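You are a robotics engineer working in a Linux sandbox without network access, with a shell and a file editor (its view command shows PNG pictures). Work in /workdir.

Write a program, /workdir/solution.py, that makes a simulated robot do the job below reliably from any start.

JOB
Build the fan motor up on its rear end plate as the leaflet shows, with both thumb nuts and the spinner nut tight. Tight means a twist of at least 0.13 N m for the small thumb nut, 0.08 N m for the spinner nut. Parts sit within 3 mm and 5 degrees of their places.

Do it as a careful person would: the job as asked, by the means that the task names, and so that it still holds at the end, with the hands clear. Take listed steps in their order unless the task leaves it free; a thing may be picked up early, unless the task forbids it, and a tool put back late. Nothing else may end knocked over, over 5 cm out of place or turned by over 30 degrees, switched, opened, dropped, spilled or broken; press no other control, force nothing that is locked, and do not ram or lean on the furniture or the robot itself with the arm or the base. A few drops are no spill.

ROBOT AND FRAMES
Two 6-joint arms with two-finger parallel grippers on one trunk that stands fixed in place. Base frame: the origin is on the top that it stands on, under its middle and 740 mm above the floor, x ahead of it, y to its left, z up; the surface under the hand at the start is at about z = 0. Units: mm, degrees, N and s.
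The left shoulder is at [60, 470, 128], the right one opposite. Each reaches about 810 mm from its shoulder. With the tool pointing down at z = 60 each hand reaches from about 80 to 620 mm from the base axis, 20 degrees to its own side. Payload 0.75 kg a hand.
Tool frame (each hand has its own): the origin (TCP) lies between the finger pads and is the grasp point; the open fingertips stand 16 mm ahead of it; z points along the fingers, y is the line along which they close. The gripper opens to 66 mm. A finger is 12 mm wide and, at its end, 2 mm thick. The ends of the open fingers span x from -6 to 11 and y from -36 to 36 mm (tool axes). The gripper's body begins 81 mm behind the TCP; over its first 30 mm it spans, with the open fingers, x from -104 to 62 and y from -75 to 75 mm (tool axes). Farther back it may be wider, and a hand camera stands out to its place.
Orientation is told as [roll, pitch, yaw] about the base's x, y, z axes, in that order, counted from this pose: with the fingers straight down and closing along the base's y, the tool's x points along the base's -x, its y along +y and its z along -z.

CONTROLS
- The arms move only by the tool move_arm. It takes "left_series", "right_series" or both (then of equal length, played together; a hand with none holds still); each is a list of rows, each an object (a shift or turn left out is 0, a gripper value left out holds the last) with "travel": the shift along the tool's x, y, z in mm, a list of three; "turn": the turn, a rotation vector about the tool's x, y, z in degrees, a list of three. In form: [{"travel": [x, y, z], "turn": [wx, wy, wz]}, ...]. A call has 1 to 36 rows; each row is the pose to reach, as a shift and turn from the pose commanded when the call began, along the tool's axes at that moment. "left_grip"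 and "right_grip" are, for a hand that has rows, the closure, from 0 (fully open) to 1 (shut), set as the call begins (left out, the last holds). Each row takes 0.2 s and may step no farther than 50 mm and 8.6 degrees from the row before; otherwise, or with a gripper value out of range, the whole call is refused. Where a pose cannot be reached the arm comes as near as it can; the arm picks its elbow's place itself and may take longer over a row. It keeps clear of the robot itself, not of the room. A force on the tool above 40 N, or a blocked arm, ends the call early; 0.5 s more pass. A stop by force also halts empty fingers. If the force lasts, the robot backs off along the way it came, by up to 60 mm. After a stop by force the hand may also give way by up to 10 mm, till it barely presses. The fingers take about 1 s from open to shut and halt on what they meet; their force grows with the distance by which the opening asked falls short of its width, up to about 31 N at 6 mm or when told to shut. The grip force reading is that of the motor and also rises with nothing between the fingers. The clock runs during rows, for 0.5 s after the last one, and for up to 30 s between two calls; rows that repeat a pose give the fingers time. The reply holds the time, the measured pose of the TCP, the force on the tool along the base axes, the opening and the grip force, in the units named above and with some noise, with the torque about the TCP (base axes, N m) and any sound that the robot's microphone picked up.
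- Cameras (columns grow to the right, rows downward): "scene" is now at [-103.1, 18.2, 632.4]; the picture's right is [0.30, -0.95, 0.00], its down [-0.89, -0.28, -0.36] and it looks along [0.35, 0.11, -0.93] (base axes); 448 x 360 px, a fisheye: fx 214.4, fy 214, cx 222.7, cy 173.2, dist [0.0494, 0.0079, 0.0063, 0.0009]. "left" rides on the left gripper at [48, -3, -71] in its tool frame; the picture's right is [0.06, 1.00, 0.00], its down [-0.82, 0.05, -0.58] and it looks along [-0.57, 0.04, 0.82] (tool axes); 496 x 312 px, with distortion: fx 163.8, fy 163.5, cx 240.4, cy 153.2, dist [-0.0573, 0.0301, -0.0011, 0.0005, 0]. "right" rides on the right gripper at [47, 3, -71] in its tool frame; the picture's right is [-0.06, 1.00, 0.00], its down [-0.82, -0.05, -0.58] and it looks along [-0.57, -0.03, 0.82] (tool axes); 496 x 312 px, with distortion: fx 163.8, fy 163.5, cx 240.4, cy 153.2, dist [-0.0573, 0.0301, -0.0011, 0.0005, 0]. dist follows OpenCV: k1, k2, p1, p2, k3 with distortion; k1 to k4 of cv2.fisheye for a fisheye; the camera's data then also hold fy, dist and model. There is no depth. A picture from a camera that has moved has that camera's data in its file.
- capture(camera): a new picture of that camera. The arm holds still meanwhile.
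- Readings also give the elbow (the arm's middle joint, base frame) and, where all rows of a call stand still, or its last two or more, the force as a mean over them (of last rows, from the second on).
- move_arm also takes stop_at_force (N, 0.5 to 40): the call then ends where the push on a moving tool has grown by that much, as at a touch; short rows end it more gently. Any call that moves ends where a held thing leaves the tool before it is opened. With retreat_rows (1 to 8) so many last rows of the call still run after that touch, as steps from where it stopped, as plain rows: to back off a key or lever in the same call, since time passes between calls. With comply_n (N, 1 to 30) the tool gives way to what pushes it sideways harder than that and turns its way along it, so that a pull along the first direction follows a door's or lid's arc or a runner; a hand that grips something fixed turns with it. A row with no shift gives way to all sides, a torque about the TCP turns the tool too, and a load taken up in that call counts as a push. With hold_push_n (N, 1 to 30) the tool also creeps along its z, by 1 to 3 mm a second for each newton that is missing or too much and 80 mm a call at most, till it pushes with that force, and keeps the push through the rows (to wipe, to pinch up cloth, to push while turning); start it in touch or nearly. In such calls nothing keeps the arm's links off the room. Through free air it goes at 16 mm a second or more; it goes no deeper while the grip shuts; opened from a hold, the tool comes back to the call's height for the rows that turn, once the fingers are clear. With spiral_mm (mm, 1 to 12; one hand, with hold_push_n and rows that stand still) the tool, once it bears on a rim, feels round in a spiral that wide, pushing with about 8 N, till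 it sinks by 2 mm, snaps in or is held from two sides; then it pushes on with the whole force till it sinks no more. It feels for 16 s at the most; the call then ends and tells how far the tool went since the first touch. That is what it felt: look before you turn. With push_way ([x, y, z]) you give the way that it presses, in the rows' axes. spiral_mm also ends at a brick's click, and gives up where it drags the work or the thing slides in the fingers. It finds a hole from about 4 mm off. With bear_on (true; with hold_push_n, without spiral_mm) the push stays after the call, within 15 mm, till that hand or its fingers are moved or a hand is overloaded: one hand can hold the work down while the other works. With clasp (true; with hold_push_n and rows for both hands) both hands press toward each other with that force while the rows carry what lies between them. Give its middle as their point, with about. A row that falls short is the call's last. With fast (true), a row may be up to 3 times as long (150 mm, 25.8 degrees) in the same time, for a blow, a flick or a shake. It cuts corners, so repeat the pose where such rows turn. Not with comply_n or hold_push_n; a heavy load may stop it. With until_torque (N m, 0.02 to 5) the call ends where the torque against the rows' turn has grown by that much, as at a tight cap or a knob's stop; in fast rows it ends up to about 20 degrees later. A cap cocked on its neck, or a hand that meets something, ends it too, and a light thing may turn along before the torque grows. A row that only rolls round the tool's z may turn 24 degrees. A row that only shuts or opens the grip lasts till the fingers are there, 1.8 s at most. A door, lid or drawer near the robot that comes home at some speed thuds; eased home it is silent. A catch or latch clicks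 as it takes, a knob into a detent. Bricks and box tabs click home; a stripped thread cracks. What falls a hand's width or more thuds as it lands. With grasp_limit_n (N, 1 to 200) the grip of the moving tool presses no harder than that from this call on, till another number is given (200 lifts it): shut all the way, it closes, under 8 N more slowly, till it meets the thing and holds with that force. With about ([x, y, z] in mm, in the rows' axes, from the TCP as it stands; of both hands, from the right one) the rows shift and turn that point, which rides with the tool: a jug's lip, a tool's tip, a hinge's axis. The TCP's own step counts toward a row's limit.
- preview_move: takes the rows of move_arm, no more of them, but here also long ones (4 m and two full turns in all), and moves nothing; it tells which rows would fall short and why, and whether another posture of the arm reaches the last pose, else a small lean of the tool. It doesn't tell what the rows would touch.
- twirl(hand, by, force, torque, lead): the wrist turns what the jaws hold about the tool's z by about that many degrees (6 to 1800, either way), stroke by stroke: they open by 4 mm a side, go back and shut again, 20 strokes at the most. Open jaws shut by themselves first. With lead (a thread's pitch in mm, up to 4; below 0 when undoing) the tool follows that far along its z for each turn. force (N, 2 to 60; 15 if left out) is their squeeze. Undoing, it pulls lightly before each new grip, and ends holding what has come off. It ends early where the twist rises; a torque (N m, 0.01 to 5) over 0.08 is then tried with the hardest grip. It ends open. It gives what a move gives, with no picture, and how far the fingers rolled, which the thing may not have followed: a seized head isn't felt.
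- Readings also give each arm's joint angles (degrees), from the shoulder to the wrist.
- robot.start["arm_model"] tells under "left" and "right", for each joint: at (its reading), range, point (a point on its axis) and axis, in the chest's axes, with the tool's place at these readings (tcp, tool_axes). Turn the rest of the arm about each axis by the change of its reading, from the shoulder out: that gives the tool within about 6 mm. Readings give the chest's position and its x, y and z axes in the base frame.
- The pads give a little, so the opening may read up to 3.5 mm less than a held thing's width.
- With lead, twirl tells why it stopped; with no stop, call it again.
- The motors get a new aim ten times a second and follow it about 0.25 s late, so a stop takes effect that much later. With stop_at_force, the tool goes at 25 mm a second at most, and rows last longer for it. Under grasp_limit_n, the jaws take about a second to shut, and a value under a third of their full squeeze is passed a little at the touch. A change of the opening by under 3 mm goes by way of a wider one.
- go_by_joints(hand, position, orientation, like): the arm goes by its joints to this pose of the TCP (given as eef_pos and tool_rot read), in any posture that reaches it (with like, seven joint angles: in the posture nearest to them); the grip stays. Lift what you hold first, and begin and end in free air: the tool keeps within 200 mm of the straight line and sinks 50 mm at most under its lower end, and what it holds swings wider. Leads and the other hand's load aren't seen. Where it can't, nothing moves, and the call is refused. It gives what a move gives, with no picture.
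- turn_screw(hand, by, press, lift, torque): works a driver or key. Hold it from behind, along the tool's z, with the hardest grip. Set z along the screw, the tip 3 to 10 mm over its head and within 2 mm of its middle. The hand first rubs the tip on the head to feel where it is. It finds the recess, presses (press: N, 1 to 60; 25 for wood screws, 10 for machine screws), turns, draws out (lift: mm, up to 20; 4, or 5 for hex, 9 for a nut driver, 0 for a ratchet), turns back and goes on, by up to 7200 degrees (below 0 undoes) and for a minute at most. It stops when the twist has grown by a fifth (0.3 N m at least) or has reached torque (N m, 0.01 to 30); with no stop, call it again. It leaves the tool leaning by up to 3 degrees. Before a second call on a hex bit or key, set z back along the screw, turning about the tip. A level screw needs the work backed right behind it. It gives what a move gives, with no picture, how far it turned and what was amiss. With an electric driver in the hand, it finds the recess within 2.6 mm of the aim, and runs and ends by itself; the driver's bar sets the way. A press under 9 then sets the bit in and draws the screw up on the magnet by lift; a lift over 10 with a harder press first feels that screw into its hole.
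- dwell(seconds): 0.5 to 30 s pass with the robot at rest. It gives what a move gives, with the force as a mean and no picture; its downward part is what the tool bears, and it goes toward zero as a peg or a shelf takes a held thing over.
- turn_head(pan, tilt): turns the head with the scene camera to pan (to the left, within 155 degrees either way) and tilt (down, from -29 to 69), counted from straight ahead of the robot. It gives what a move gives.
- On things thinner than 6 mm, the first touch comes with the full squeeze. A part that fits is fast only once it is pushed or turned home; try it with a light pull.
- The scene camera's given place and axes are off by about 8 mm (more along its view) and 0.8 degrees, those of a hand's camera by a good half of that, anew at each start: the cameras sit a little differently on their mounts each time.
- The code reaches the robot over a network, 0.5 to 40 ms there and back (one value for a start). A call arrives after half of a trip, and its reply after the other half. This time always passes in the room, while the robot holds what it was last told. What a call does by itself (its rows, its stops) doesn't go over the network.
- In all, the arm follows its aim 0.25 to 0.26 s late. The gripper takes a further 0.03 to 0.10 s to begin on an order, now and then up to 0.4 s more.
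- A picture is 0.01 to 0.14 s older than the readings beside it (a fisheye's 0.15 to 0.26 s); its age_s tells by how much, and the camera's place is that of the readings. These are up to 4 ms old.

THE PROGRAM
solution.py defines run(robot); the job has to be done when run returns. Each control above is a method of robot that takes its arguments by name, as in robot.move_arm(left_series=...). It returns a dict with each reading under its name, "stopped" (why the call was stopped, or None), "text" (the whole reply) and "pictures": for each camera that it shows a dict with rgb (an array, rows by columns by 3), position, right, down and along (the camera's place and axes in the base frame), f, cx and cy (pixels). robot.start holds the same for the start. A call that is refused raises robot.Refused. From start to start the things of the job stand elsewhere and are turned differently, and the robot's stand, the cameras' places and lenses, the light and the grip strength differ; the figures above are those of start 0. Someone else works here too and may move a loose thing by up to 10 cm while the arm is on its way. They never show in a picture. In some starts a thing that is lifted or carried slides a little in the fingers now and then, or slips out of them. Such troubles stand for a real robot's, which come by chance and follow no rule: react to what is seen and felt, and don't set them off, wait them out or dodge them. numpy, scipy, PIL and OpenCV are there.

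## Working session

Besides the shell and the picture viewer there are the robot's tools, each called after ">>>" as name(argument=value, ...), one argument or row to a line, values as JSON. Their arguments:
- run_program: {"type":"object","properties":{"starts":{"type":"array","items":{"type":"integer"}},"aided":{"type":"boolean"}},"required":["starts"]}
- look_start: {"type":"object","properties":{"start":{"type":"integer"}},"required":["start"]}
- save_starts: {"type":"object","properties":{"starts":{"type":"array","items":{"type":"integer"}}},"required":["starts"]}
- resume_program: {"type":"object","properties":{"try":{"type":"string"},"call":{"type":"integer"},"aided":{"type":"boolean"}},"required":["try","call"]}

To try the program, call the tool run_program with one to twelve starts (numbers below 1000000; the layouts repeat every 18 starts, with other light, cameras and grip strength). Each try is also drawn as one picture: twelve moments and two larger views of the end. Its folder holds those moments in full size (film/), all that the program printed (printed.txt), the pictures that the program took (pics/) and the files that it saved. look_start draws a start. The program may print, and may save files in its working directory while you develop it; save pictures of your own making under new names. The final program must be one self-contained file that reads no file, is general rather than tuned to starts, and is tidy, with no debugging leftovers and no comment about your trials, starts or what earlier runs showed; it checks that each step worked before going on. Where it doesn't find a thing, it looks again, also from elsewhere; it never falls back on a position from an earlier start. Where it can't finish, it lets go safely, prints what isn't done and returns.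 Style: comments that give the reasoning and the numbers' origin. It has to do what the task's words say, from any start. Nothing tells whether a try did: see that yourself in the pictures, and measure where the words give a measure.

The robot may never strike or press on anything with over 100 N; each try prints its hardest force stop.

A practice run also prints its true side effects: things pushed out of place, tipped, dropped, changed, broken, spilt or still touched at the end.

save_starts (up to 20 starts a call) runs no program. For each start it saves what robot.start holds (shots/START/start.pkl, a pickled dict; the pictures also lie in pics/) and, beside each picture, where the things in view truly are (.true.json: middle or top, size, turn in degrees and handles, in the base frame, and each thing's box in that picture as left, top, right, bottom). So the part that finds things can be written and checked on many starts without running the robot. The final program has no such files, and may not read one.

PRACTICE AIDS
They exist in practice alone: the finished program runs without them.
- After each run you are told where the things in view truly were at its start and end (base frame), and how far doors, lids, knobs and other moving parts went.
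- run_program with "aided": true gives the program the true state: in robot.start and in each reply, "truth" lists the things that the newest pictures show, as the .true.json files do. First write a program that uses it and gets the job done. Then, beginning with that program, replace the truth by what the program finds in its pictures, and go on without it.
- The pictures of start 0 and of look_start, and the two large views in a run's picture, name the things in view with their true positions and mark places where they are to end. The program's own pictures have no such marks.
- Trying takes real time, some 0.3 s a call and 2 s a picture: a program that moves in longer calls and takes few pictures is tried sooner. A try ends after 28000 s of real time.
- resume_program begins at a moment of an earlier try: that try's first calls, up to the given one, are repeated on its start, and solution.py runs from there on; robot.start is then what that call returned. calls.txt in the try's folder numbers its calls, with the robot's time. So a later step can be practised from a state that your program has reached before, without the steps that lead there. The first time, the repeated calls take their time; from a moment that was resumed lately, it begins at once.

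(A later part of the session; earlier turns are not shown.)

```bash
cd /workdir && wc -l src/*.py && ls
```

```text
   10 src/a_head.py
  115 src/b_kin.py
   97 src/c_view.py
  140 src/d_calib.py
  158 src/e_shapes.py
   90 src/f_edges.py
   95 src/g_parts.py
  170 src/h_arm.py
   38 src/i_room.py
  166 src/j_find.py
  132 src/k_bench.py
  292 src/l_job.py
  291 src/m_build.py
   16 src/n_run.py
 1810 total
ba0.py
dev.py
devfit.py
ed.py
exp
fake.py
fit0.py
kin.py
lg.py
mk.py
pics
runs
shots
solution.py
src
start0
t1.py
t10.py
t11.py
t12.py
t13.py
t14.py
t2.py
t3.py
t4.py
t5.py
t6.py
t7.py
t8.py
t9.py
tools.py
v
```

```bash
cd /workdir && cat src/a_head.py src/b_kin.py src/c_view.py src/d_calib.py
```

```text
"""Builds the fan motor on its rear end plate, in the order of the leaflet."""
from dataclasses import dataclass

import cv2
import numpy as np
from scipy.optimize import least_squares
from scipy.spatial import ConvexHull, KDTree
from scipy.spatial.transform import Rotation

UP = np.array([0.0, 0.0, 1.0])


# ---------------------------------------------------------------- kinematics

DOWN = np.diag([-1.0, 1.0, -1.0])       # tool axes at orientation [0, 0, 0]
# Link lengths, from robot.start["arm_model"].
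UPPER_ARM = np.array([59.55, 0.0, 300.0])
FOREARM = 300.0
HAND = 200.0
TIP = np.array([3.3, 0.45, 16.0])       # the middle between the fingertips, in the tool frame
FULL_OPENING = 66.0
SIGN = {"left": 1, "right": -1}


def turn(vector):
    """Rotation matrix of a rotation vector in degrees."""
    return Rotation.from_rotvec(vector, degrees=True).as_matrix()


def turn_between(a, b):
    """Rotation vector in degrees (outer frame) that takes the axes a to b."""
    return Rotation.from_matrix(b @ a.T).as_rotvec(degrees=True)


def about_y(angle):
    c, s = np.cos(np.radians(angle)), np.sin(np.radians(angle))
    return np.array([[c, 0, s], [0, 1, 0], [-s, 0, c]])


def about_z(angle):
    c, s = np.cos(np.radians(angle)), np.sin(np.radians(angle))
    return np.array([[c, -s, 0], [s, c, 0], [0, 0, 1]])


def tool_axes(yaw, pitch=0.0, roll=0.0):
    return Rotation.from_euler("xyz", [roll, pitch, yaw], degrees=True).as_matrix() @ DOWN


def wrap(angle, period=360.0):
    return (angle + period / 2) % period - period / 2


def shoulder(side):
    return np.array([60.0, 470.0 * SIGN[side], 128.0])


def forward(side, q):
    """Tool position and axes for six joint angles."""
    s = SIGN[side]
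    axes = about_z(-s * q[0]) @ about_y(q[1])
    elbow = shoulder(side) + axes @ UPPER_ARM
    axes = axes @ about_y(q[2])
    wrist = elbow + axes[:, 2] * FOREARM
    axes = axes @ about_z(-s * q[3]) @ about_y(q[4]) @ about_z(-s * q[5])
    return wrist + axes[:, 2] * HAND, axes


def inverse(side, position, axes):
    """Joint angles, elbow up. Beyond its reach the arm comes out straight."""
    s = SIGN[side]
    wrist = position - axes[:, 2] * HAND - shoulder(side)
    span, upper = np.linalg.norm(wrist), np.linalg.norm(UPPER_ARM)
    crank = np.arctan2(UPPER_ARM[0], UPPER_ARM[2])
    lift = np.arccos(np.clip((upper**2 + span**2 - FOREARM**2) / (2 * upper * span), -1, 1))
    bend = np.arccos(np.clip((span**2 - upper**2 - FOREARM**2) / (2 * upper * FOREARM), -1, 1))
    swing, q1, q2 = np.degrees([np.arctan2(wrist[1], wrist[0]),
                                np.arctan2(np.hypot(*wrist[:2]), wrist[2]) - lift - crank,
                                bend + crank])
    m = (about_z(swing) @ about_y(q1 + q2)).T @ axes
    q3, q4, q5 = np.degrees([np.arctan2(m[1, 2], m[0, 2]), np.arccos(m[2, 2]),
                             np.arctan2(m[2, 1], -m[2, 0])])
    return np.array([-s * swing, q1, q2, -s * q3, q4, -s * q5])


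def gravity(side, q):
    """How much of its full gravity load each joint bears (about 1 when stretched out)."""
    upper = np.sin(np.radians(q[1] + 11.2))
    fore = np.sin(np.radians(q[1] + q[2]))
    hand = about_y(q[1] + q[2]) @ about_z(-SIGN[side] * q[3]) @ about_y(q[4])[:, 2]
    return np.array([0, 0.75 * upper + 0.55 * fore + 0.2 * hand[0], fore + 0.35 * hand[0],
                     SIGN[side] * hand[1] * np.cos(np.radians(q[1] + q[2] - 90)), hand[0], 0])


# Where the hand cameras sit in the tool frame, by the data beside their pictures.
MOUNT = {"left": (np.array([47.7, -2.6, -71.8]), turn([-28.07, -26.47, 83.63])),
         "right": (np.array([47.3, 2.9, -71.5]), turn([-26.86, -28.53, 90.21]))}


class Errors:
    """How one arm truly stands, given its readings: offset and sag of each joint, seat of the camera."""

    SPREAD = np.array([0.8, 0.6, 0.7, 2.5, 2.5, 2.5, 0.3, 0.6, 0.4, 0.4, 3.5, 3.5, 3.5, 0.3, 0.3, 0.3])

    def __init__(self, side, values=None):
        self.side = side
        self.values = np.zeros(len(self.SPREAD)) if values is None else values

    def joint_error(self, q):
        return self.values[:6] + np.r_[0, self.values[6:10], 0] * gravity(self.side, q)

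    def tool(self, q):
        return forward(self.side, q + self.joint_error(q))

    def mount(self):
        position, axes = MOUNT[self.side]
        return position + self.values[10:13], turn(self.values[13:16]) @ axes

    def camera(self, q):
        (position, axes), (offset, turned) = self.tool(q), self.mount()
        return position + axes @ offset, axes @ turned

    def joints(self, position, axes):
        """The readings at which the tool truly has this pose."""
        true = inverse(self.side, position, axes)
        return true - self.joint_error(true - self.joint_error(true))


# ------------------------------------------------------------------ pictures

# The two edges of a finger that bound it in its hand's picture, each from the tip to 35 mm above it,
# counted from the middle of the fingertip's pad.
NEAR_EDGE = np.array([[4.95, 0.8, 0.0], [11.7, 17.06, -35.1]])
FAR_EDGE = np.array([[-5.0, 0.0, 0.0], [-17.85, 3.6, -35.1]])


def finger_outline(side, opening):
    """Points round one finger, in the tool frame, as its hand's camera sees it."""
    bulge = np.linspace(NEAR_EDGE[1] + [2, 60, 0], NEAR_EDGE[1] + [0.5, -1, 0], 8)
    near = np.linspace(NEAR_EDGE.mean(0), NEAR_EDGE[0], 4)
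    far = np.linspace(FAR_EDGE[0], FAR_EDGE[0] + 2.3 * (FAR_EDGE[1] - FAR_EDGE[0]), 12)
    return (np.vstack([bulge, near, NEAR_EDGE[0] * [1, 0, 1], far]) + [0, opening / 2, 0]) * [1, side, 1] + TIP


class View:
    """A picture of a hand camera, with the joint readings and the opening at that moment."""

    def __init__(self, picture, errors, q, opening):
        self.picture, self.rgb = picture, picture["rgb"]
        self.matrix = np.array([[picture["f"], 0, picture["cx"]], [0, picture["fy"], picture["cy"]], [0, 0, 1.0]])
        self.dist = np.array(picture["dist"], float)
        self.side, self.q, self.opening = errors.side, q, opening
        self._free = self._table = self._tensor = None
        self.place(errors)

    def place(self, errors):
        self.position, self.axes = errors.camera(self.q)
        self.tool_position, self.tool_axes = errors.tool(self.q)
        self._free = None

    def pixels(self, local):
        """Pixels of points in the camera's frame; those far out of view come to lie off the picture."""
        depth = np.maximum(local[..., 2], 1e-3)
        x, y = np.clip(local[..., 0] / depth, -2, 2), np.clip(local[..., 1] / depth, -2, 2)
        k1, k2, p1, p2 = self.dist[:4]
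        r = x * x + y * y
        gain = 1 + k1 * r + k2 * r * r
        u = x * gain + 2 * p1 * x * y + p2 * (r + 2 * x * x)
        v = y * gain + 2 * p2 * x * y + p1 * (r + 2 * y * y)
        return np.stack([u * self.matrix[0, 0] + self.matrix[0, 2], v * self.matrix[1, 1] + self.matrix[1, 2]], -1)

    def project(self, points):
        return self.pixels((points - self.position) @ self.axes)

    def local_rays(self, pixels):
        flat = cv2.undistortPoints(np.float64(pixels).reshape(-1, 1, 2), self.matrix, self.dist).reshape(-1, 2)
        rays = np.c_[flat, np.ones(len(flat))]
        return rays / np.linalg.norm(rays, axis=1, keepdims=True)

    def on_level(self, pixels, height):
        rays = self.local_rays(pixels) @ self.axes.T
        return self.position + rays * ((height - self.position[2]) / rays[:, 2])[:, None]

    def free(self):
        """Mask of the picture's part that the fingers leave free."""
        if self._free is None:
            mask = np.full(self.rgb.shape[:2], 255, np.uint8)
            for side in (-1, 1):
                outline = self.project(self.tool_position + finger_outline(side, self.opening) @ self.tool_axes.T)
                corner = [mask.shape[1] * (side + 1) / 2, mask.shape[0]]
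                cv2.fillPoly(mask, [np.int32(np.round(np.vstack([outline, corner])))], 0)
            self._free = cv2.erode(mask, np.ones((5, 5), np.uint8), borderValue=0)
        return self._free

    def shows(self, points):
        ahead = (points - self.position) @ self.axes[:, 2] > 10
        return ahead & (sample(self.free(), self.project(points), cv2.INTER_NEAREST) > 0)

    def table_colour(self):
        """The table's colour in this picture, which tells the light and the camera's cast."""
        if self._table is None:
            spots = np.array([(x, y, 0.0) for x in range(40, 460, 10) for y in range(-280, 540, 10)])
            order = np.argsort(np.linalg.norm(spots - self.position, axis=1) + 1e4 * ~self.shows(spots))
            self._table = np.median(sample(self.rgb, self.project(spots[order[:500]])), axis=0)
        return self._table

    def tensor(self):
        """Colour gradient products (xx, xy, yy): an edge shows in them whichever side is brighter."""
        if self._tensor is None:
            image = cv2.GaussianBlur(np.float32(self.rgb), (0, 0), 0.6)
            gx = cv2.Scharr(image, -1, 1, 0, scale=1 / 32)
            gy = cv2.Scharr(image, -1, 0, 1, scale=1 / 32)
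            self._tensor = np.dstack([(gx * gx).mean(2), (gx * gy).mean(2), (gy * gy).mean(2)])
        return self._tensor


def sample(image, pixels, how=cv2.INTER_LINEAR):
    """The image at an array of pixels (last axis: column, row); zero off the picture."""
    flat = np.float32(pixels).reshape(-1, 2)
    padded = np.zeros((len(flat) // 1024 + 1, 1024, 2), np.float32)
    padded.reshape(-1, 2)[:len(flat)] = flat
    values = cv2.remap(image, padded, None, how).reshape(-1, *image.shape[2:])
    return values[:len(flat)].reshape(*pixels.shape[:-1], *image.shape[2:])


# --------------------------------------------------------------- calibration

def feature_tracks(views):
    """Spots seen in three or more views. Each is a list of (number of the view, ray in its camera)."""
    sift = cv2.SIFT_create(contrastThreshold=0.015, enable_precise_upscale=True)
    rays, descriptors = [], []
    for view in views:
        keys, found = sift.detectAndCompute(cv2.cvtColor(view.rgb, cv2.COLOR_RGB2GRAY), view.free())
        small = [i for i, key in enumerate(keys) if key.size < 8]     # large ones shift with the perspective
        rays.append(view.local_rays([keys[i].pt for i in small]) if len(small) > 1 else None)
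        descriptors.append(found[small] if len(small) > 1 else None)
    parent = {}

    def root(node):
        while parent.setdefault(node, node) != node:
            node = parent[node]
        return node

    for i, one in enumerate(views):
        for j, other in enumerate(views[:i]):
            if rays[i] is None or rays[j] is None:
                continue
            pairs = np.array([(best.queryIdx, best.trainIdx)
                              for best, second in cv2.BFMatcher().knnMatch(descriptors[i], descriptors[j], k=2)
                              if best.distance < 0.7 * second.distance]).reshape(-1, 2).astype(int)
            a, b = rays[i][pairs[:, 0]], rays[j][pairs[:, 1]]
            # Two rays of one spot lie in a plane with the baseline, to within the readings' error.
            normal = np.cross(a @ one.axes.T, one.position - other.position)
            near = abs((normal * (b @ other.axes.T)).sum(1)) < 0.15 * np.linalg.norm(normal, axis=1)
            if near.sum() < 10:
                continue
            a, b, pairs = a[near], b[near], pairs[near]
            _, good = cv2.findEssentialMat(a[:, :2] / a[:, 2:], b[:, :2] / b[:, 2:], np.eye(3), cv2.RANSAC, 0.999, 0.004)
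            if good is not None and good.sum() >= 9:
                for x, y in pairs[good[:, 0] > 0]:
                    parent[root((i, x))] = root((j, y))
    groups = {}
    for node in list(parent):
        groups.setdefault(root(node), []).append(node)
    return [[(i, rays[i][k]) for i, k in g] for g in groups.values() if len(g) >= 3 and len(dict(g)) == len(g)]


def triangulate(origins, rays, spots, weights):
    """The point nearest to the rays of each spot."""
    across = (np.eye(3) - rays[:, :, None] * rays[:, None, :]) * weights[:, None, None]
    terms = np.concatenate([across.reshape(-1, 9), np.einsum("nij,nj->ni", across, origins)], axis=1)
    sums = np.stack([np.bincount(spots, column) for column in terms.T], axis=1)
    return np.linalg.solve(sums[:, :9].reshape(-1, 3, 3) + 1e-12 * np.eye(3), sums[:, 9:, None])[..., 0]


def finger_shift(views, errors):
    """How far the open fingers show from where they should, in the tool frame."""
    # In the median of many pictures the fingers stay and the background is gone.
    median = np.uint8(np.median([view.rgb for view in views], axis=0))
    view = View({**views[0].picture, "rgb": median}, errors, views[0].q, FULL_OPENING)
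    view.position, view.axes = errors.mount()
    outline = np.vstack([line(a + 0.1 * (b - a), a + 0.85 * (b - a), 1.0)
                         for a, b in (NEAR_EDGE, FAR_EDGE, (FAR_EDGE[0], NEAR_EDGE[0] * [1, 0, 1]))])
    outline[:, 1] += FULL_OPENING / 2
    outline = np.vstack([outline, outline * [1, -1, 1, 1, -1, 1]])
    points, tangents = outline[:, :3] + TIP, outline[:, 3:]
    normals = edge_pixels(view, points, tangents)[1]
    level, deep = np.arange(-2, 2.1, 0.5), np.arange(-8, 8.1, 0.5)
    shifts = np.array([(x, y, z) for x in level for y in level for z in deep])
    shift = shifts[edge_strength(view, view.project(points + shifts[:, None]), normals).sum(1).argmax()]
    for _ in range(4):
        pixels = view.project(points + shift)
        distance, strength = nearest_edges(view, pixels, normals, 1.0)
        slope = ((view.project(points + shift + 0.01 * np.eye(3)[:, None]) - pixels) * normals).sum(2).T / 0.01
        weight = np.sqrt(strength / (1 + (distance / 0.4)**2))
        shift = shift + np.linalg.lstsq(slope * weight[:, None], distance * weight, rcond=None)[0]
    return shift


class Calibration:
    """Finds both arms' errors from views with open fingers, by making the views agree on where spots are."""

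    def __init__(self, views, errors):
        self.views, self.errors = views, errors
        self.tracks = feature_tracks(views)
        self.levels = [np.nan] * len(self.tracks)
        self.expected, self.spread = np.zeros((2, len(Errors.SPREAD))), np.tile(Errors.SPREAD, (2, 1))
        self.adjust(8, 8, 4, 2, 1, 0.6)
        # The spots tell poorly how high a camera sits on its hand; the fingers in its picture tell it well.
        for row, (side, each) in enumerate(errors.items()):
            each.values[12] -= finger_shift([view for view in views if view.side == side], each)[2]
            self.expected[row, 12], self.spread[row, 12] = each.values[12], 0.05
        self.adjust(2, 0.6)

    def add_landmarks(self, things):
        """Parts that stand on the table are spots whose height is known."""
        for thing in things:
            top, track = thing.kind.rings[0], []
            for view in nearest_views(self.views, thing, 12):
                seen, share = fit(thing, [view], [2, 2, 0, 0, 0, 0], reaches=(1.5, 1, 1))
                ray = (seen.at(z=top) - view.position) @ view.axes
                if share > 0.45:
                    track.append((self.views.index(view), ray / np.linalg.norm(ray)))
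            if len(track) >= 4:
                self.tracks.append(track)
                self.levels.append(min(thing.kind.feet, key=lambda foot: abs(foot - thing.position[2])) + top)
        self.adjust(2, 1, 0.5, 0.4)

    def adjust(self, *tolerances):
        """One round for each tolerance (pixels); rays that miss by more count less."""
        seen_in = np.array([number for track in self.tracks for number, _ in track])
        local = np.array([ray for track in self.tracks for _, ray in track])
        spots = np.repeat(np.arange(len(self.tracks)), [len(track) for track in self.tracks])
        levels, spread = np.array(self.levels), self.spread.ravel()

        def misfit(values):
            trial = {side: Errors(side, v) for side, v in zip(self.errors, np.split(values, 2))}
            poses = [trial[view.side].camera(view.q) for view in self.views]
            origins = np.array([p for p, _ in poses])[seen_in]
            rays = np.einsum("nij,nj->ni", np.array([a for _, a in poses])[seen_in], local)
            points = triangulate(origins, rays, spots, weights)
            ways = points[spots] - origins
            ranges = np.linalg.norm(ways, axis=1)
            return np.cross(rays, ways) / ranges[:, None] * self.views[0].matrix[0, 0], ranges, points

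        def residuals(values):
            off, _, points = misfit(values)
            return np.r_[(off * np.sqrt(trust)[:, None]).ravel() / tolerance, (values - self.expected.ravel()) / spread,
                         np.arcsinh((points[:, 2] - levels)[~np.isnan(levels)] / tolerance)]

        values = np.concatenate([each.values for each in self.errors.values()])
        weights = np.ones(len(spots))
        for tolerance in tolerances:
            off, ranges, _ = misfit(values)
            trust = 1 / (1 + (off**2).sum(1) / tolerance**2)
            weights = trust * (200 / np.maximum(ranges, 100))**2
            values = least_squares(residuals, values, x_scale=spread, max_nfev=2).x
        for each, found in zip(self.errors.values(), np.split(values, 2)):
            each.values = found
        for view in self.views:
            view.place(self.errors[view.side])
        off, _, points = misfit(values)
        self.points = points[np.bincount(spots, np.linalg.norm(off, axis=1) > 0.8) == 0]
```

```bash
cd /workdir && cat src/e_shapes.py src/f_edges.py src/g_parts.py
```

```text
# -------------------------------------------------------------------- shapes

def circle(centre, radius, height, spacing):
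    """Points round a level circle, with their tangents."""
    angles = np.linspace(0, 2 * np.pi, max(8, int(2 * np.pi * radius / spacing)), endpoint=False)
    c, s, level = np.cos(angles), np.sin(angles), np.zeros(len(angles))
    return np.c_[centre[0] + radius * c, centre[1] + radius * s, level + height, -s, c, level]


def line(a, b, spacing):
    """Points along a straight line, with their tangents."""
    a, b = np.array(a, float), np.array(b, float)
    length = np.linalg.norm(b - a)
    count = max(1, int(length / spacing))
    return np.c_[a + (b - a) * (np.arange(count)[:, None] + 0.5) / count, np.tile((b - a) / length, (count, 1))]


class Solid:
    """A convex body, bounded by planes, with upright round holes (x, y, diameter) through it."""

    def __init__(self, normals, offsets, holes=()):
        self.normals, self.offsets, self.holes = normals, offsets, holes

    def blocks(self, eye, points):
        """Which points this body hides from the eye. It counts 0.4 mm smaller, so that its own surface shows."""
        ways = points - eye
        room, rate = self.offsets - 0.4 - self.normals @ eye, ways @ self.normals.T
        with np.errstate(divide="ignore", invalid="ignore"):
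            crossing = room / rate
        enter = np.where(rate < 0, crossing, 0).max(1).clip(0, 1)
        leave = np.where(rate >= 0, crossing, 1).min(1).clip(0, 1)
        blocked = enter < leave
        for *centre, diameter in self.holes:
            off = [np.linalg.norm(eye[:2] + t[:, None] * ways[:, :2] - centre, axis=1) for t in (enter, leave)]
            blocked &= np.maximum(*off) > diameter / 2 + 0.4
        return blocked

    def edges(self, eye, spacing):
        return []

    def frame(self):
        """Edges and side lines, as seen from far off."""
        return self.edges(np.array([1e3, 0, 0]), 4.0) + self.edges(np.array([0, 1e3, 0]), 4.0)


def hull(points):
    planes = np.unique(ConvexHull(points).equations.round(4), axis=0)
    return planes[:, :3], -planes[:, 3]


class Prism(Solid):
    """An upright cylinder, or, given a corner radius, a rounded box. Rings are circles that show on its top."""

    def __init__(self, width, bottom, top, at=(0, 0), holes=(), rings=(), corner=None, length=None):
        self.bottom, self.top, self.at, self.rings = bottom, top, np.array(at, float), rings
        self.corner = width / 2 if corner is None else corner
        self.flats = np.array([width, length or width]) / 2 - self.corner
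        sides = circle((0, 0), 1, 0, 2 * np.pi / 24.5)[:, :3]
        offsets = abs(sides[:, :2]) @ self.flats + self.corner + sides[:, :2] @ self.at
        super().__init__(np.vstack([sides, UP, -UP]), np.r_[offsets, top, -bottom], holes)

    def edges(self, eye, spacing):
        found = [circle(self.at, ring / 2, self.top, spacing) for ring in self.rings]
        for height in (self.top, self.bottom):
            rim = circle(self.at, self.corner, height, spacing)
            rim[:, :2] += np.sign(rim[:, :2] - self.at + 1e-6) * self.flats
            found += [rim] + [circle(hole, hole[2] / 2, height, spacing) for hole in self.holes]
            if self.flats.any():
                (x, y), r = self.flats, self.corner
                shift = np.r_[self.at, height]
                found += [line(shift + [s * (x + r), -y, 0], shift + [s * (x + r), y, 0], spacing) for s in (-1, 1)]
                found += [line(shift + [-x, s * (y + r), 0], shift + [x, s * (y + r), 0], spacing) for s in (-1, 1)]
        away = eye[:2] - self.at
        distance = np.linalg.norm(away)
        if not self.flats.any() and distance > self.corner:
            # The outline of a cylinder's side: where the lines of sight graze it.
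            steep = np.hypot(distance, eye[2] - self.top) / distance
            for sign in (-1, 1):
                angle = np.arctan2(away[1], away[0]) + sign * np.arccos(self.corner / distance)
                x, y = self.at + self.corner * np.array([np.cos(angle), np.sin(angle)])
                found.append(line((x, y, self.bottom), (x, y, self.top), spacing * steep))
        return found


class Blades(Prism):
    """The disc that fan blades sweep: it hides things and is in the way, but has no edges to be seen."""

    def edges(self, eye, spacing):
        return []

    def frame(self):
        return [circle(self.at, self.corner * part, z, 4.0) for part in (1, 0.75, 0.5) for z in (self.bottom, self.top)]


class Dome(Solid):
    """The upper half of an upright spheroid."""

    def __init__(self, width, bottom, top):
        self.top = top
        self.radii, self.centre = np.array([width / 2, width / 2, top - bottom]), bottom * UP
        rings = [circle((0, 0), np.cos(tilt), np.sin(tilt), 0.4)[:, :3] for tilt in (0, 0.4, 0.8, 1.2)]
        super().__init__(*hull(np.vstack(rings + [UP]) * self.radii + self.centre))

    def edges(self, eye, spacing):
        # Scaled to a unit ball, its outline is the circle where the lines of sight graze it.
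        eye = (eye - self.centre) / self.radii
        distance = np.linalg.norm(eye)
        axes = Rotation.align_vectors(eye, UP)[0].as_matrix()
        outline = circle((0, 0), np.sqrt(1 - distance**-2), 1 / distance, spacing / self.radii[0])
        points, tangents = outline[:, :3] @ axes.T, outline[:, 3:] @ axes.T
        return [np.c_[points * self.radii + self.centre, tangents * self.radii / self.radii[0]][points[:, 2] > 0]]


class Thing:
    """A thing of some kind at a place: the middle of its foot, and its axes."""

    def __init__(self, kind, position, axes=None):
        self.kind, self.shape, self.position = kind, kind.shape, np.array(position, float)
        self.axes = np.eye(3) if axes is None else axes

    def within(self, origin, axes):
        """The thing as told in another frame."""
        return Thing(self.kind, (self.position - origin) @ axes, axes.T @ self.axes)

    def out_of(self, origin, axes):
        """The thing, so far told in another frame, as told in the base frame."""
        return Thing(self.kind, origin + axes @ self.position, axes @ self.axes)

    def cloud(self):
        """Points on its surface, about 5 mm apart."""
        return np.vstack([edge for solid in self.shape for edge in solid.frame()])[:, :3] @ self.axes.T + self.position

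    def at(self, x=0.0, y=0.0, z=0.0):
        return self.position + self.axes @ [x, y, z]

    def yaw(self):
        return np.degrees(np.arctan2(self.axes[1, 0], self.axes[0, 0]))

    def tilt(self):
        return np.degrees(np.arccos(np.clip(self.axes[2, 2], -1, 1)))

    def hides(self, eye, points):
        eye, points = (eye - self.position) @ self.axes, (points - self.position) @ self.axes
        return np.any([solid.blocks(eye, points) for solid in self.shape], axis=0)

    def edges(self, view, others=()):
        """The points of its edges that a view shows, about 1.5 pixels apart, with their tangents."""
        eye = (view.position - self.position) @ self.axes
        spacing = 1.5 * np.linalg.norm(eye) / view.matrix[0, 0]
        found = np.vstack([edge for solid in self.shape for edge in solid.edges(eye, spacing)])
        points, tangents = found[:, :3] @ self.axes.T + self.position, found[:, 3:] @ self.axes.T
        shown = view.shows(points)
        for thing in (self, *others):
            if shown.any():
                shown[shown] = ~thing.hides(view.position, points[shown])
        return points[shown], tangents[shown]


# -------------------------------------------------------------- edge fitting

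def edge_pixels(view, points, tangents):
    """Where edge points show in a view, and the picture direction across each edge."""
    pixels = view.project(points)
    along = view.project(points + 0.1 * tangents) - pixels
    along /= np.linalg.norm(along, axis=1, keepdims=True) + 1e-9
    return pixels, along[:, ::-1] * [-1, 1]


def edge_strength(view, pixels, normals):
    """Contrast across the given directions, less that along them, in grey levels per pixel."""
    xx, xy, yy = np.moveaxis(sample(view.tensor(), pixels), -1, 0)
    nx, ny = normals[..., 0], normals[..., 1]
    return np.sqrt(np.maximum((xx - yy) * (nx * nx - ny * ny) + 4 * xy * nx * ny, 0))


def nearest_edges(view, pixels, normals, reach):
    """For each point the signed distance to the best edge within reach, and that edge's strength."""
    steps = np.arange(-np.ceil(reach) - 1, np.ceil(reach) + 1.1)
    # The tensor is read at whole pixels along one axis, since interpolation would flatten the peaks.
    major = np.argmax(abs(normals), axis=1)
    index = np.arange(len(pixels))
    slope = normals[index, major]
    offsets = ((np.round(pixels[index, major]) - pixels[index, major])[:, None] + steps) / slope[:, None]
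    profile = edge_strength(view, pixels[:, None] + offsets[..., None] * normals[:, None], normals[:, None])
    before, middle, after = profile[:, :-2], profile[:, 1:-1], profile[:, 2:]
    peak = (middle >= before) & (middle > after)
    shift = 0.5 * (before - after) / np.minimum(before - 2 * middle + after, -1e-6)
    distance = offsets[:, 1:-1] + np.clip(shift, -0.5, 0.5) / slope[:, None]
    merit = np.where(peak & (abs(distance) <= reach), np.sqrt(middle) * np.exp(-(distance / reach)**2), 0)
    best = merit.argmax(1)
    return distance[index, best], np.where(merit[index, best] > 0, middle[index, best], 0)


def fit(thing, views, spread, others=(), frame=None, reaches=(2.5, 1.8, 1.3, 1.0, 1.0)):
    """Moves a thing till its edges lie on those of the pictures.

    spread tells how far it may shift (mm) and turn (degrees) along the axes of the frame.
    Returns the moved thing and the share of its edge points that found an edge."""
    frame = np.eye(3) if frame is None else frame
    spread, change, moved, share = np.maximum(spread, 1e-3), np.zeros(6), thing, 0.0
    for reach in reaches:
        rows, distances, strengths = [np.zeros((0, 6))], [[]], [[]]
        for view in views:
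            points, tangents = moved.edges(view, others)
            if len(points):
                pixels, normals = edge_pixels(view, points, tangents)
                distance, strength = nearest_edges(view, pixels, normals, reach)
                slope = ((view.project(points + 0.01 * frame.T[:, None]) - pixels) * normals).sum(2).T / 0.01
                rows.append(np.c_[slope, np.radians(np.cross((points - moved.position) @ frame, slope))])
                distances.append(distance)
                strengths.append(strength)
        rows, distance, strength = np.vstack(rows), np.concatenate(distances), np.concatenate(strengths)
        step = np.zeros(6)
        for _ in range(4):
            # Half a pixel of error for each point, as neighbours share theirs; faint edges count less.
            weight = strength**2 / (strength**2 + 36) / (1 + ((distance - rows @ step) / (0.4 * reach))**2) / 0.25
            step = np.linalg.solve(rows.T @ (rows * weight[:, None]) + np.diag(spread**-2),
                                   rows.T @ (weight * distance) - change / spread**2)
        change += step
        moved = Thing(thing.kind, thing.position + frame @ change[:3], turn(frame @ change[3:]) @ thing.axes)
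        share = ((strength > 2.5) & (abs(distance - rows @ step) < 0.7)).sum() / max(len(distance), 12)
    return moved, share


def search(thing, views, radius, turns=((0, 0, 0),), others=(), heights=(0,)):
    """Tries the thing at level shifts up to the radius, at the given turns about its own axes and heights.

    Returns the best and its score (0 to 1)."""
    pixel = min(np.linalg.norm(view.position - thing.position) / view.matrix[0, 0] for view in views)
    steps = np.arange(-np.ceil(radius / pixel), np.ceil(radius / pixel) + 1) * pixel
    shifts = np.array([(x, y, z) for x in steps for y in steps for z in heights if np.hypot(x, y) <= radius])
    best = (thing, 0.0)
    for vector in turns:
        turned = Thing(thing.kind, thing.position, thing.axes @ turn(vector))
        total, count = np.zeros(len(shifts)), 0
        for view in views:
            points, tangents = (each[::max(1, len(each) // 120)] for each in turned.edges(view, others))
            if len(points):
                normals = edge_pixels(view, points, tangents)[1]
                strength = edge_strength(view, view.project(points + shifts[:, None]), normals)
                total += (strength / (strength + 6)).sum(1)
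                count += len(points)
        score = total.max() / max(count, 12)
        if score > best[1]:
            best = (Thing(thing.kind, thing.position + shifts[total.argmax()], turned.axes), score)
    return best


# --------------------------------------------------------------------- parts

@dataclass(eq=False)
class Kind:
    """What the parts of one kind have in common. Sizes and colours are measured from pictures of them."""
    name: str
    shape: list             # solids, standing on z = 0
    rings: tuple            # a height, and the diameters of circles there that show from above
    paint: tuple            # diameter and height of a circle on which it has its colour
    colour: tuple           # logarithms of red / green, blue / green and brightness, against the table's
    colour_spread: tuple
    width: float = 0.0      # where it is gripped
    grip: float = 0.0       # the fingertips above its foot
    feet: tuple = (0.0,)    # heights at which it may lie
    square: bool = False

    @property
    def height(self):
        return max(solid.top for solid in self.shape)

    @property
    def large(self):
        return self.height > 25 or self.width > 25


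def ring(width, height, bore, rings=()):
    return [Prism(width, 0, height, holes=[(0, 0, bore)], rings=rings)]


CENTRE = (0.0, 0.0)
STUDS = [(22.75, -22.75), (-22.75, 22.75)]
VENTS = [(19.05, 19.05, 9.7), (-19.05, -19.05, 9.7)]
PLATE_LEVEL = 30.0          # the rear end plate's top above the table: the fixture's z = 0
STUD_TOP = 70.0
RAIL = 17.0                 # the wooden rests that bearings and washers lie on

FIXTURE = Kind("rear end plate",
               [Prism(58, -4, 0, corner=6.4, holes=VENTS + [(0, 0, 9.3)]), Prism(25.3, 0, 2.6, holes=[(0, 0, 21.2)]),
                Prism(73.4, -PLATE_LEVEL, -18.2, corner=4, length=111.7)]
               + [Prism(5, 0, STUD_TOP, at=stud) for stud in STUDS]
               + [Prism(8, -18.2, -18.1, at=(x, y)) for x in (-28.9, 28.9) for y in (-49, 49)],
               (3, (24, 9.3)), (36, 0), (-0.1, 0.19, 0.42), (0.06, 0.07, 0.25), feet=(PLATE_LEVEL,))
BEARING = Kind("bearing", ring(22, 7, 8, rings=(17.6, 12.2)),
               (7, (22, 12.2)), (15, 7), (-0.08, 0.17, -0.25), (0.06, 0.07, 0.3), 22, 3.8, (RAIL, 0))
SLEEVE = Kind("sleeve", ring(11.9, 16, 6.4),
              (16, (11.9, 6.4)), (9, 14), (-0.09, 0.16, 0.23), (0.06, 0.07, 0.25), 12, 10)
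STATOR = Kind("stator", [Prism(58, 8, 28, corner=6.6, holes=[(*stud, 8) for stud in STUDS] + [(0, 0, 32.3)]),
                         Prism(49, 28, 34.5, holes=[(0, 0, 34.4)]), Prism(49, 0, 8, holes=[(0, 0, 34.4)])],
              (33, (49, 34.4)), (42, 34), (0.38, -0.26, -0.36), (0.12, 0.12, 0.3), 58, 15, square=True)
ROTOR = Kind("rotor", [Prism(7, 0, 26), Prism(30, 26, 45), Prism(7, 45, 91.5), Prism(5.3, 91.5, 127)],
             (45, (30,)), (20, 45), (-0.09, 0.17, 0.1), (0.06, 0.07, 0.3), 7, 82)
SPACER = Kind("red spacer", ring(13.8, 12.5, 7.8),
              (13, (13.8, 7.8)), (10.5, 11), (0.7, 0.1, -0.33), (0.22, 0.1, 0.3), 14, 6)
PLATE = Kind("front end plate", [Prism(58, 0, 4, corner=6.4, holes=[(*stud, 6.2) for stud in STUDS] + VENTS + [(0, 0, 9.6)]),
                                 Prism(25.4, 4, 7.3, holes=[(0, 0, 9.6)])],
             (7.3, (25.4, 9.6)), (36, 4), (-0.12, 0.18, 0.38), (0.06, 0.07, 0.25), 58, -0.3, (1.7, 8.7, 16.7), square=True)
WASHER = Kind("washer", ring(14.4, 2.3, 7),
              (3, (14.4, 7)), (10.7, 2), (0.0, 0.07, -0.5), (0.1, 0.1, 0.25), 14.5, -1.5, (RAIL, 0))
NUT = Kind("thumb nut", ring(16.5, 14, 6.5),
           (13, (16.5, 6.5)), (11.5, 13), (0.02, -0.4, 0.1), (0.12, 0.16, 0.4), 16.5, 6)
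COLLAR = Kind("blue collar", ring(17.8, 8.3, 6.2),
              (9, (17.8, 6.2)), (12, 8), (-0.38, 0.59, -0.03), (0.14, 0.14, 0.3), 18, 2.5)
IMPELLER = Kind("impeller", ring(28, 21.5, 7.5) + [Blades(120, 0, 12)],
                (20, (28, 7.5)), (20, 21), (-0.75, 0.21, -0.04), (0.22, 0.1, 0.3), 28, 17)
SPINNER = Kind("spinner nut", [Prism(23.4, 0, 10), Dome(22.3, 10, 23.3)],
               (9, (23.4,)), (14, 18), (-0.05, 0.16, -0.86), (0.08, 0.08, 0.28), 23.5, 3.5)
KINDS = [FIXTURE, STATOR, IMPELLER, ROTOR, PLATE, SPINNER, BEARING, COLLAR, SPACER, NUT, WASHER, SLEEVE]


@dataclass(eq=False)
class Step:
    """One part's place on the rear end plate. Heights are those of its foot, and add up from the parts' sizes."""
    kind: Kind
    at: tuple
    seat: float         # where it ends
    entries: tuple      # where, on its way down, it meets a post or a hole
    thread: float = 0.0     # how far above its seat it rests before it is screwed down


SHAFT_TOP = 118.5
STEPS = [Step(BEARING, CENTRE, 0, (3,)),
         *[Step(SLEEVE, stud, 0, (STUD_TOP,)) for stud in STUDS],
         Step(STATOR, CENTRE, 8, (STUD_TOP - 8,)),
         Step(ROTOR, CENTRE, -8.7, (19,)),
         Step(SPACER, CENTRE, 36.3, (SHAFT_TOP,)),
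         Step(BEARING, CENTRE, 49, (SHAFT_TOP,)),
         *[Step(SLEEVE, stud, 36, (STUD_TOP,)) for stud in STUDS],
         Step(PLATE, CENTRE, 52, (SHAFT_TOP + 2, STUD_TOP)),
         *[Step(WASHER, stud, 56.3, (STUD_TOP + 1,)) for stud in STUDS],
         *[Step(NUT, stud, 59, (STUD_TOP,), 6.3) for stud in STUDS],
         Step(COLLAR, CENTRE, 79.5, (SHAFT_TOP,)),
         Step(IMPELLER, CENTRE, 88.7, (SHAFT_TOP,)),
         Step(SPINNER, CENTRE, 111, (SHAFT_TOP,), 6.0)]
```

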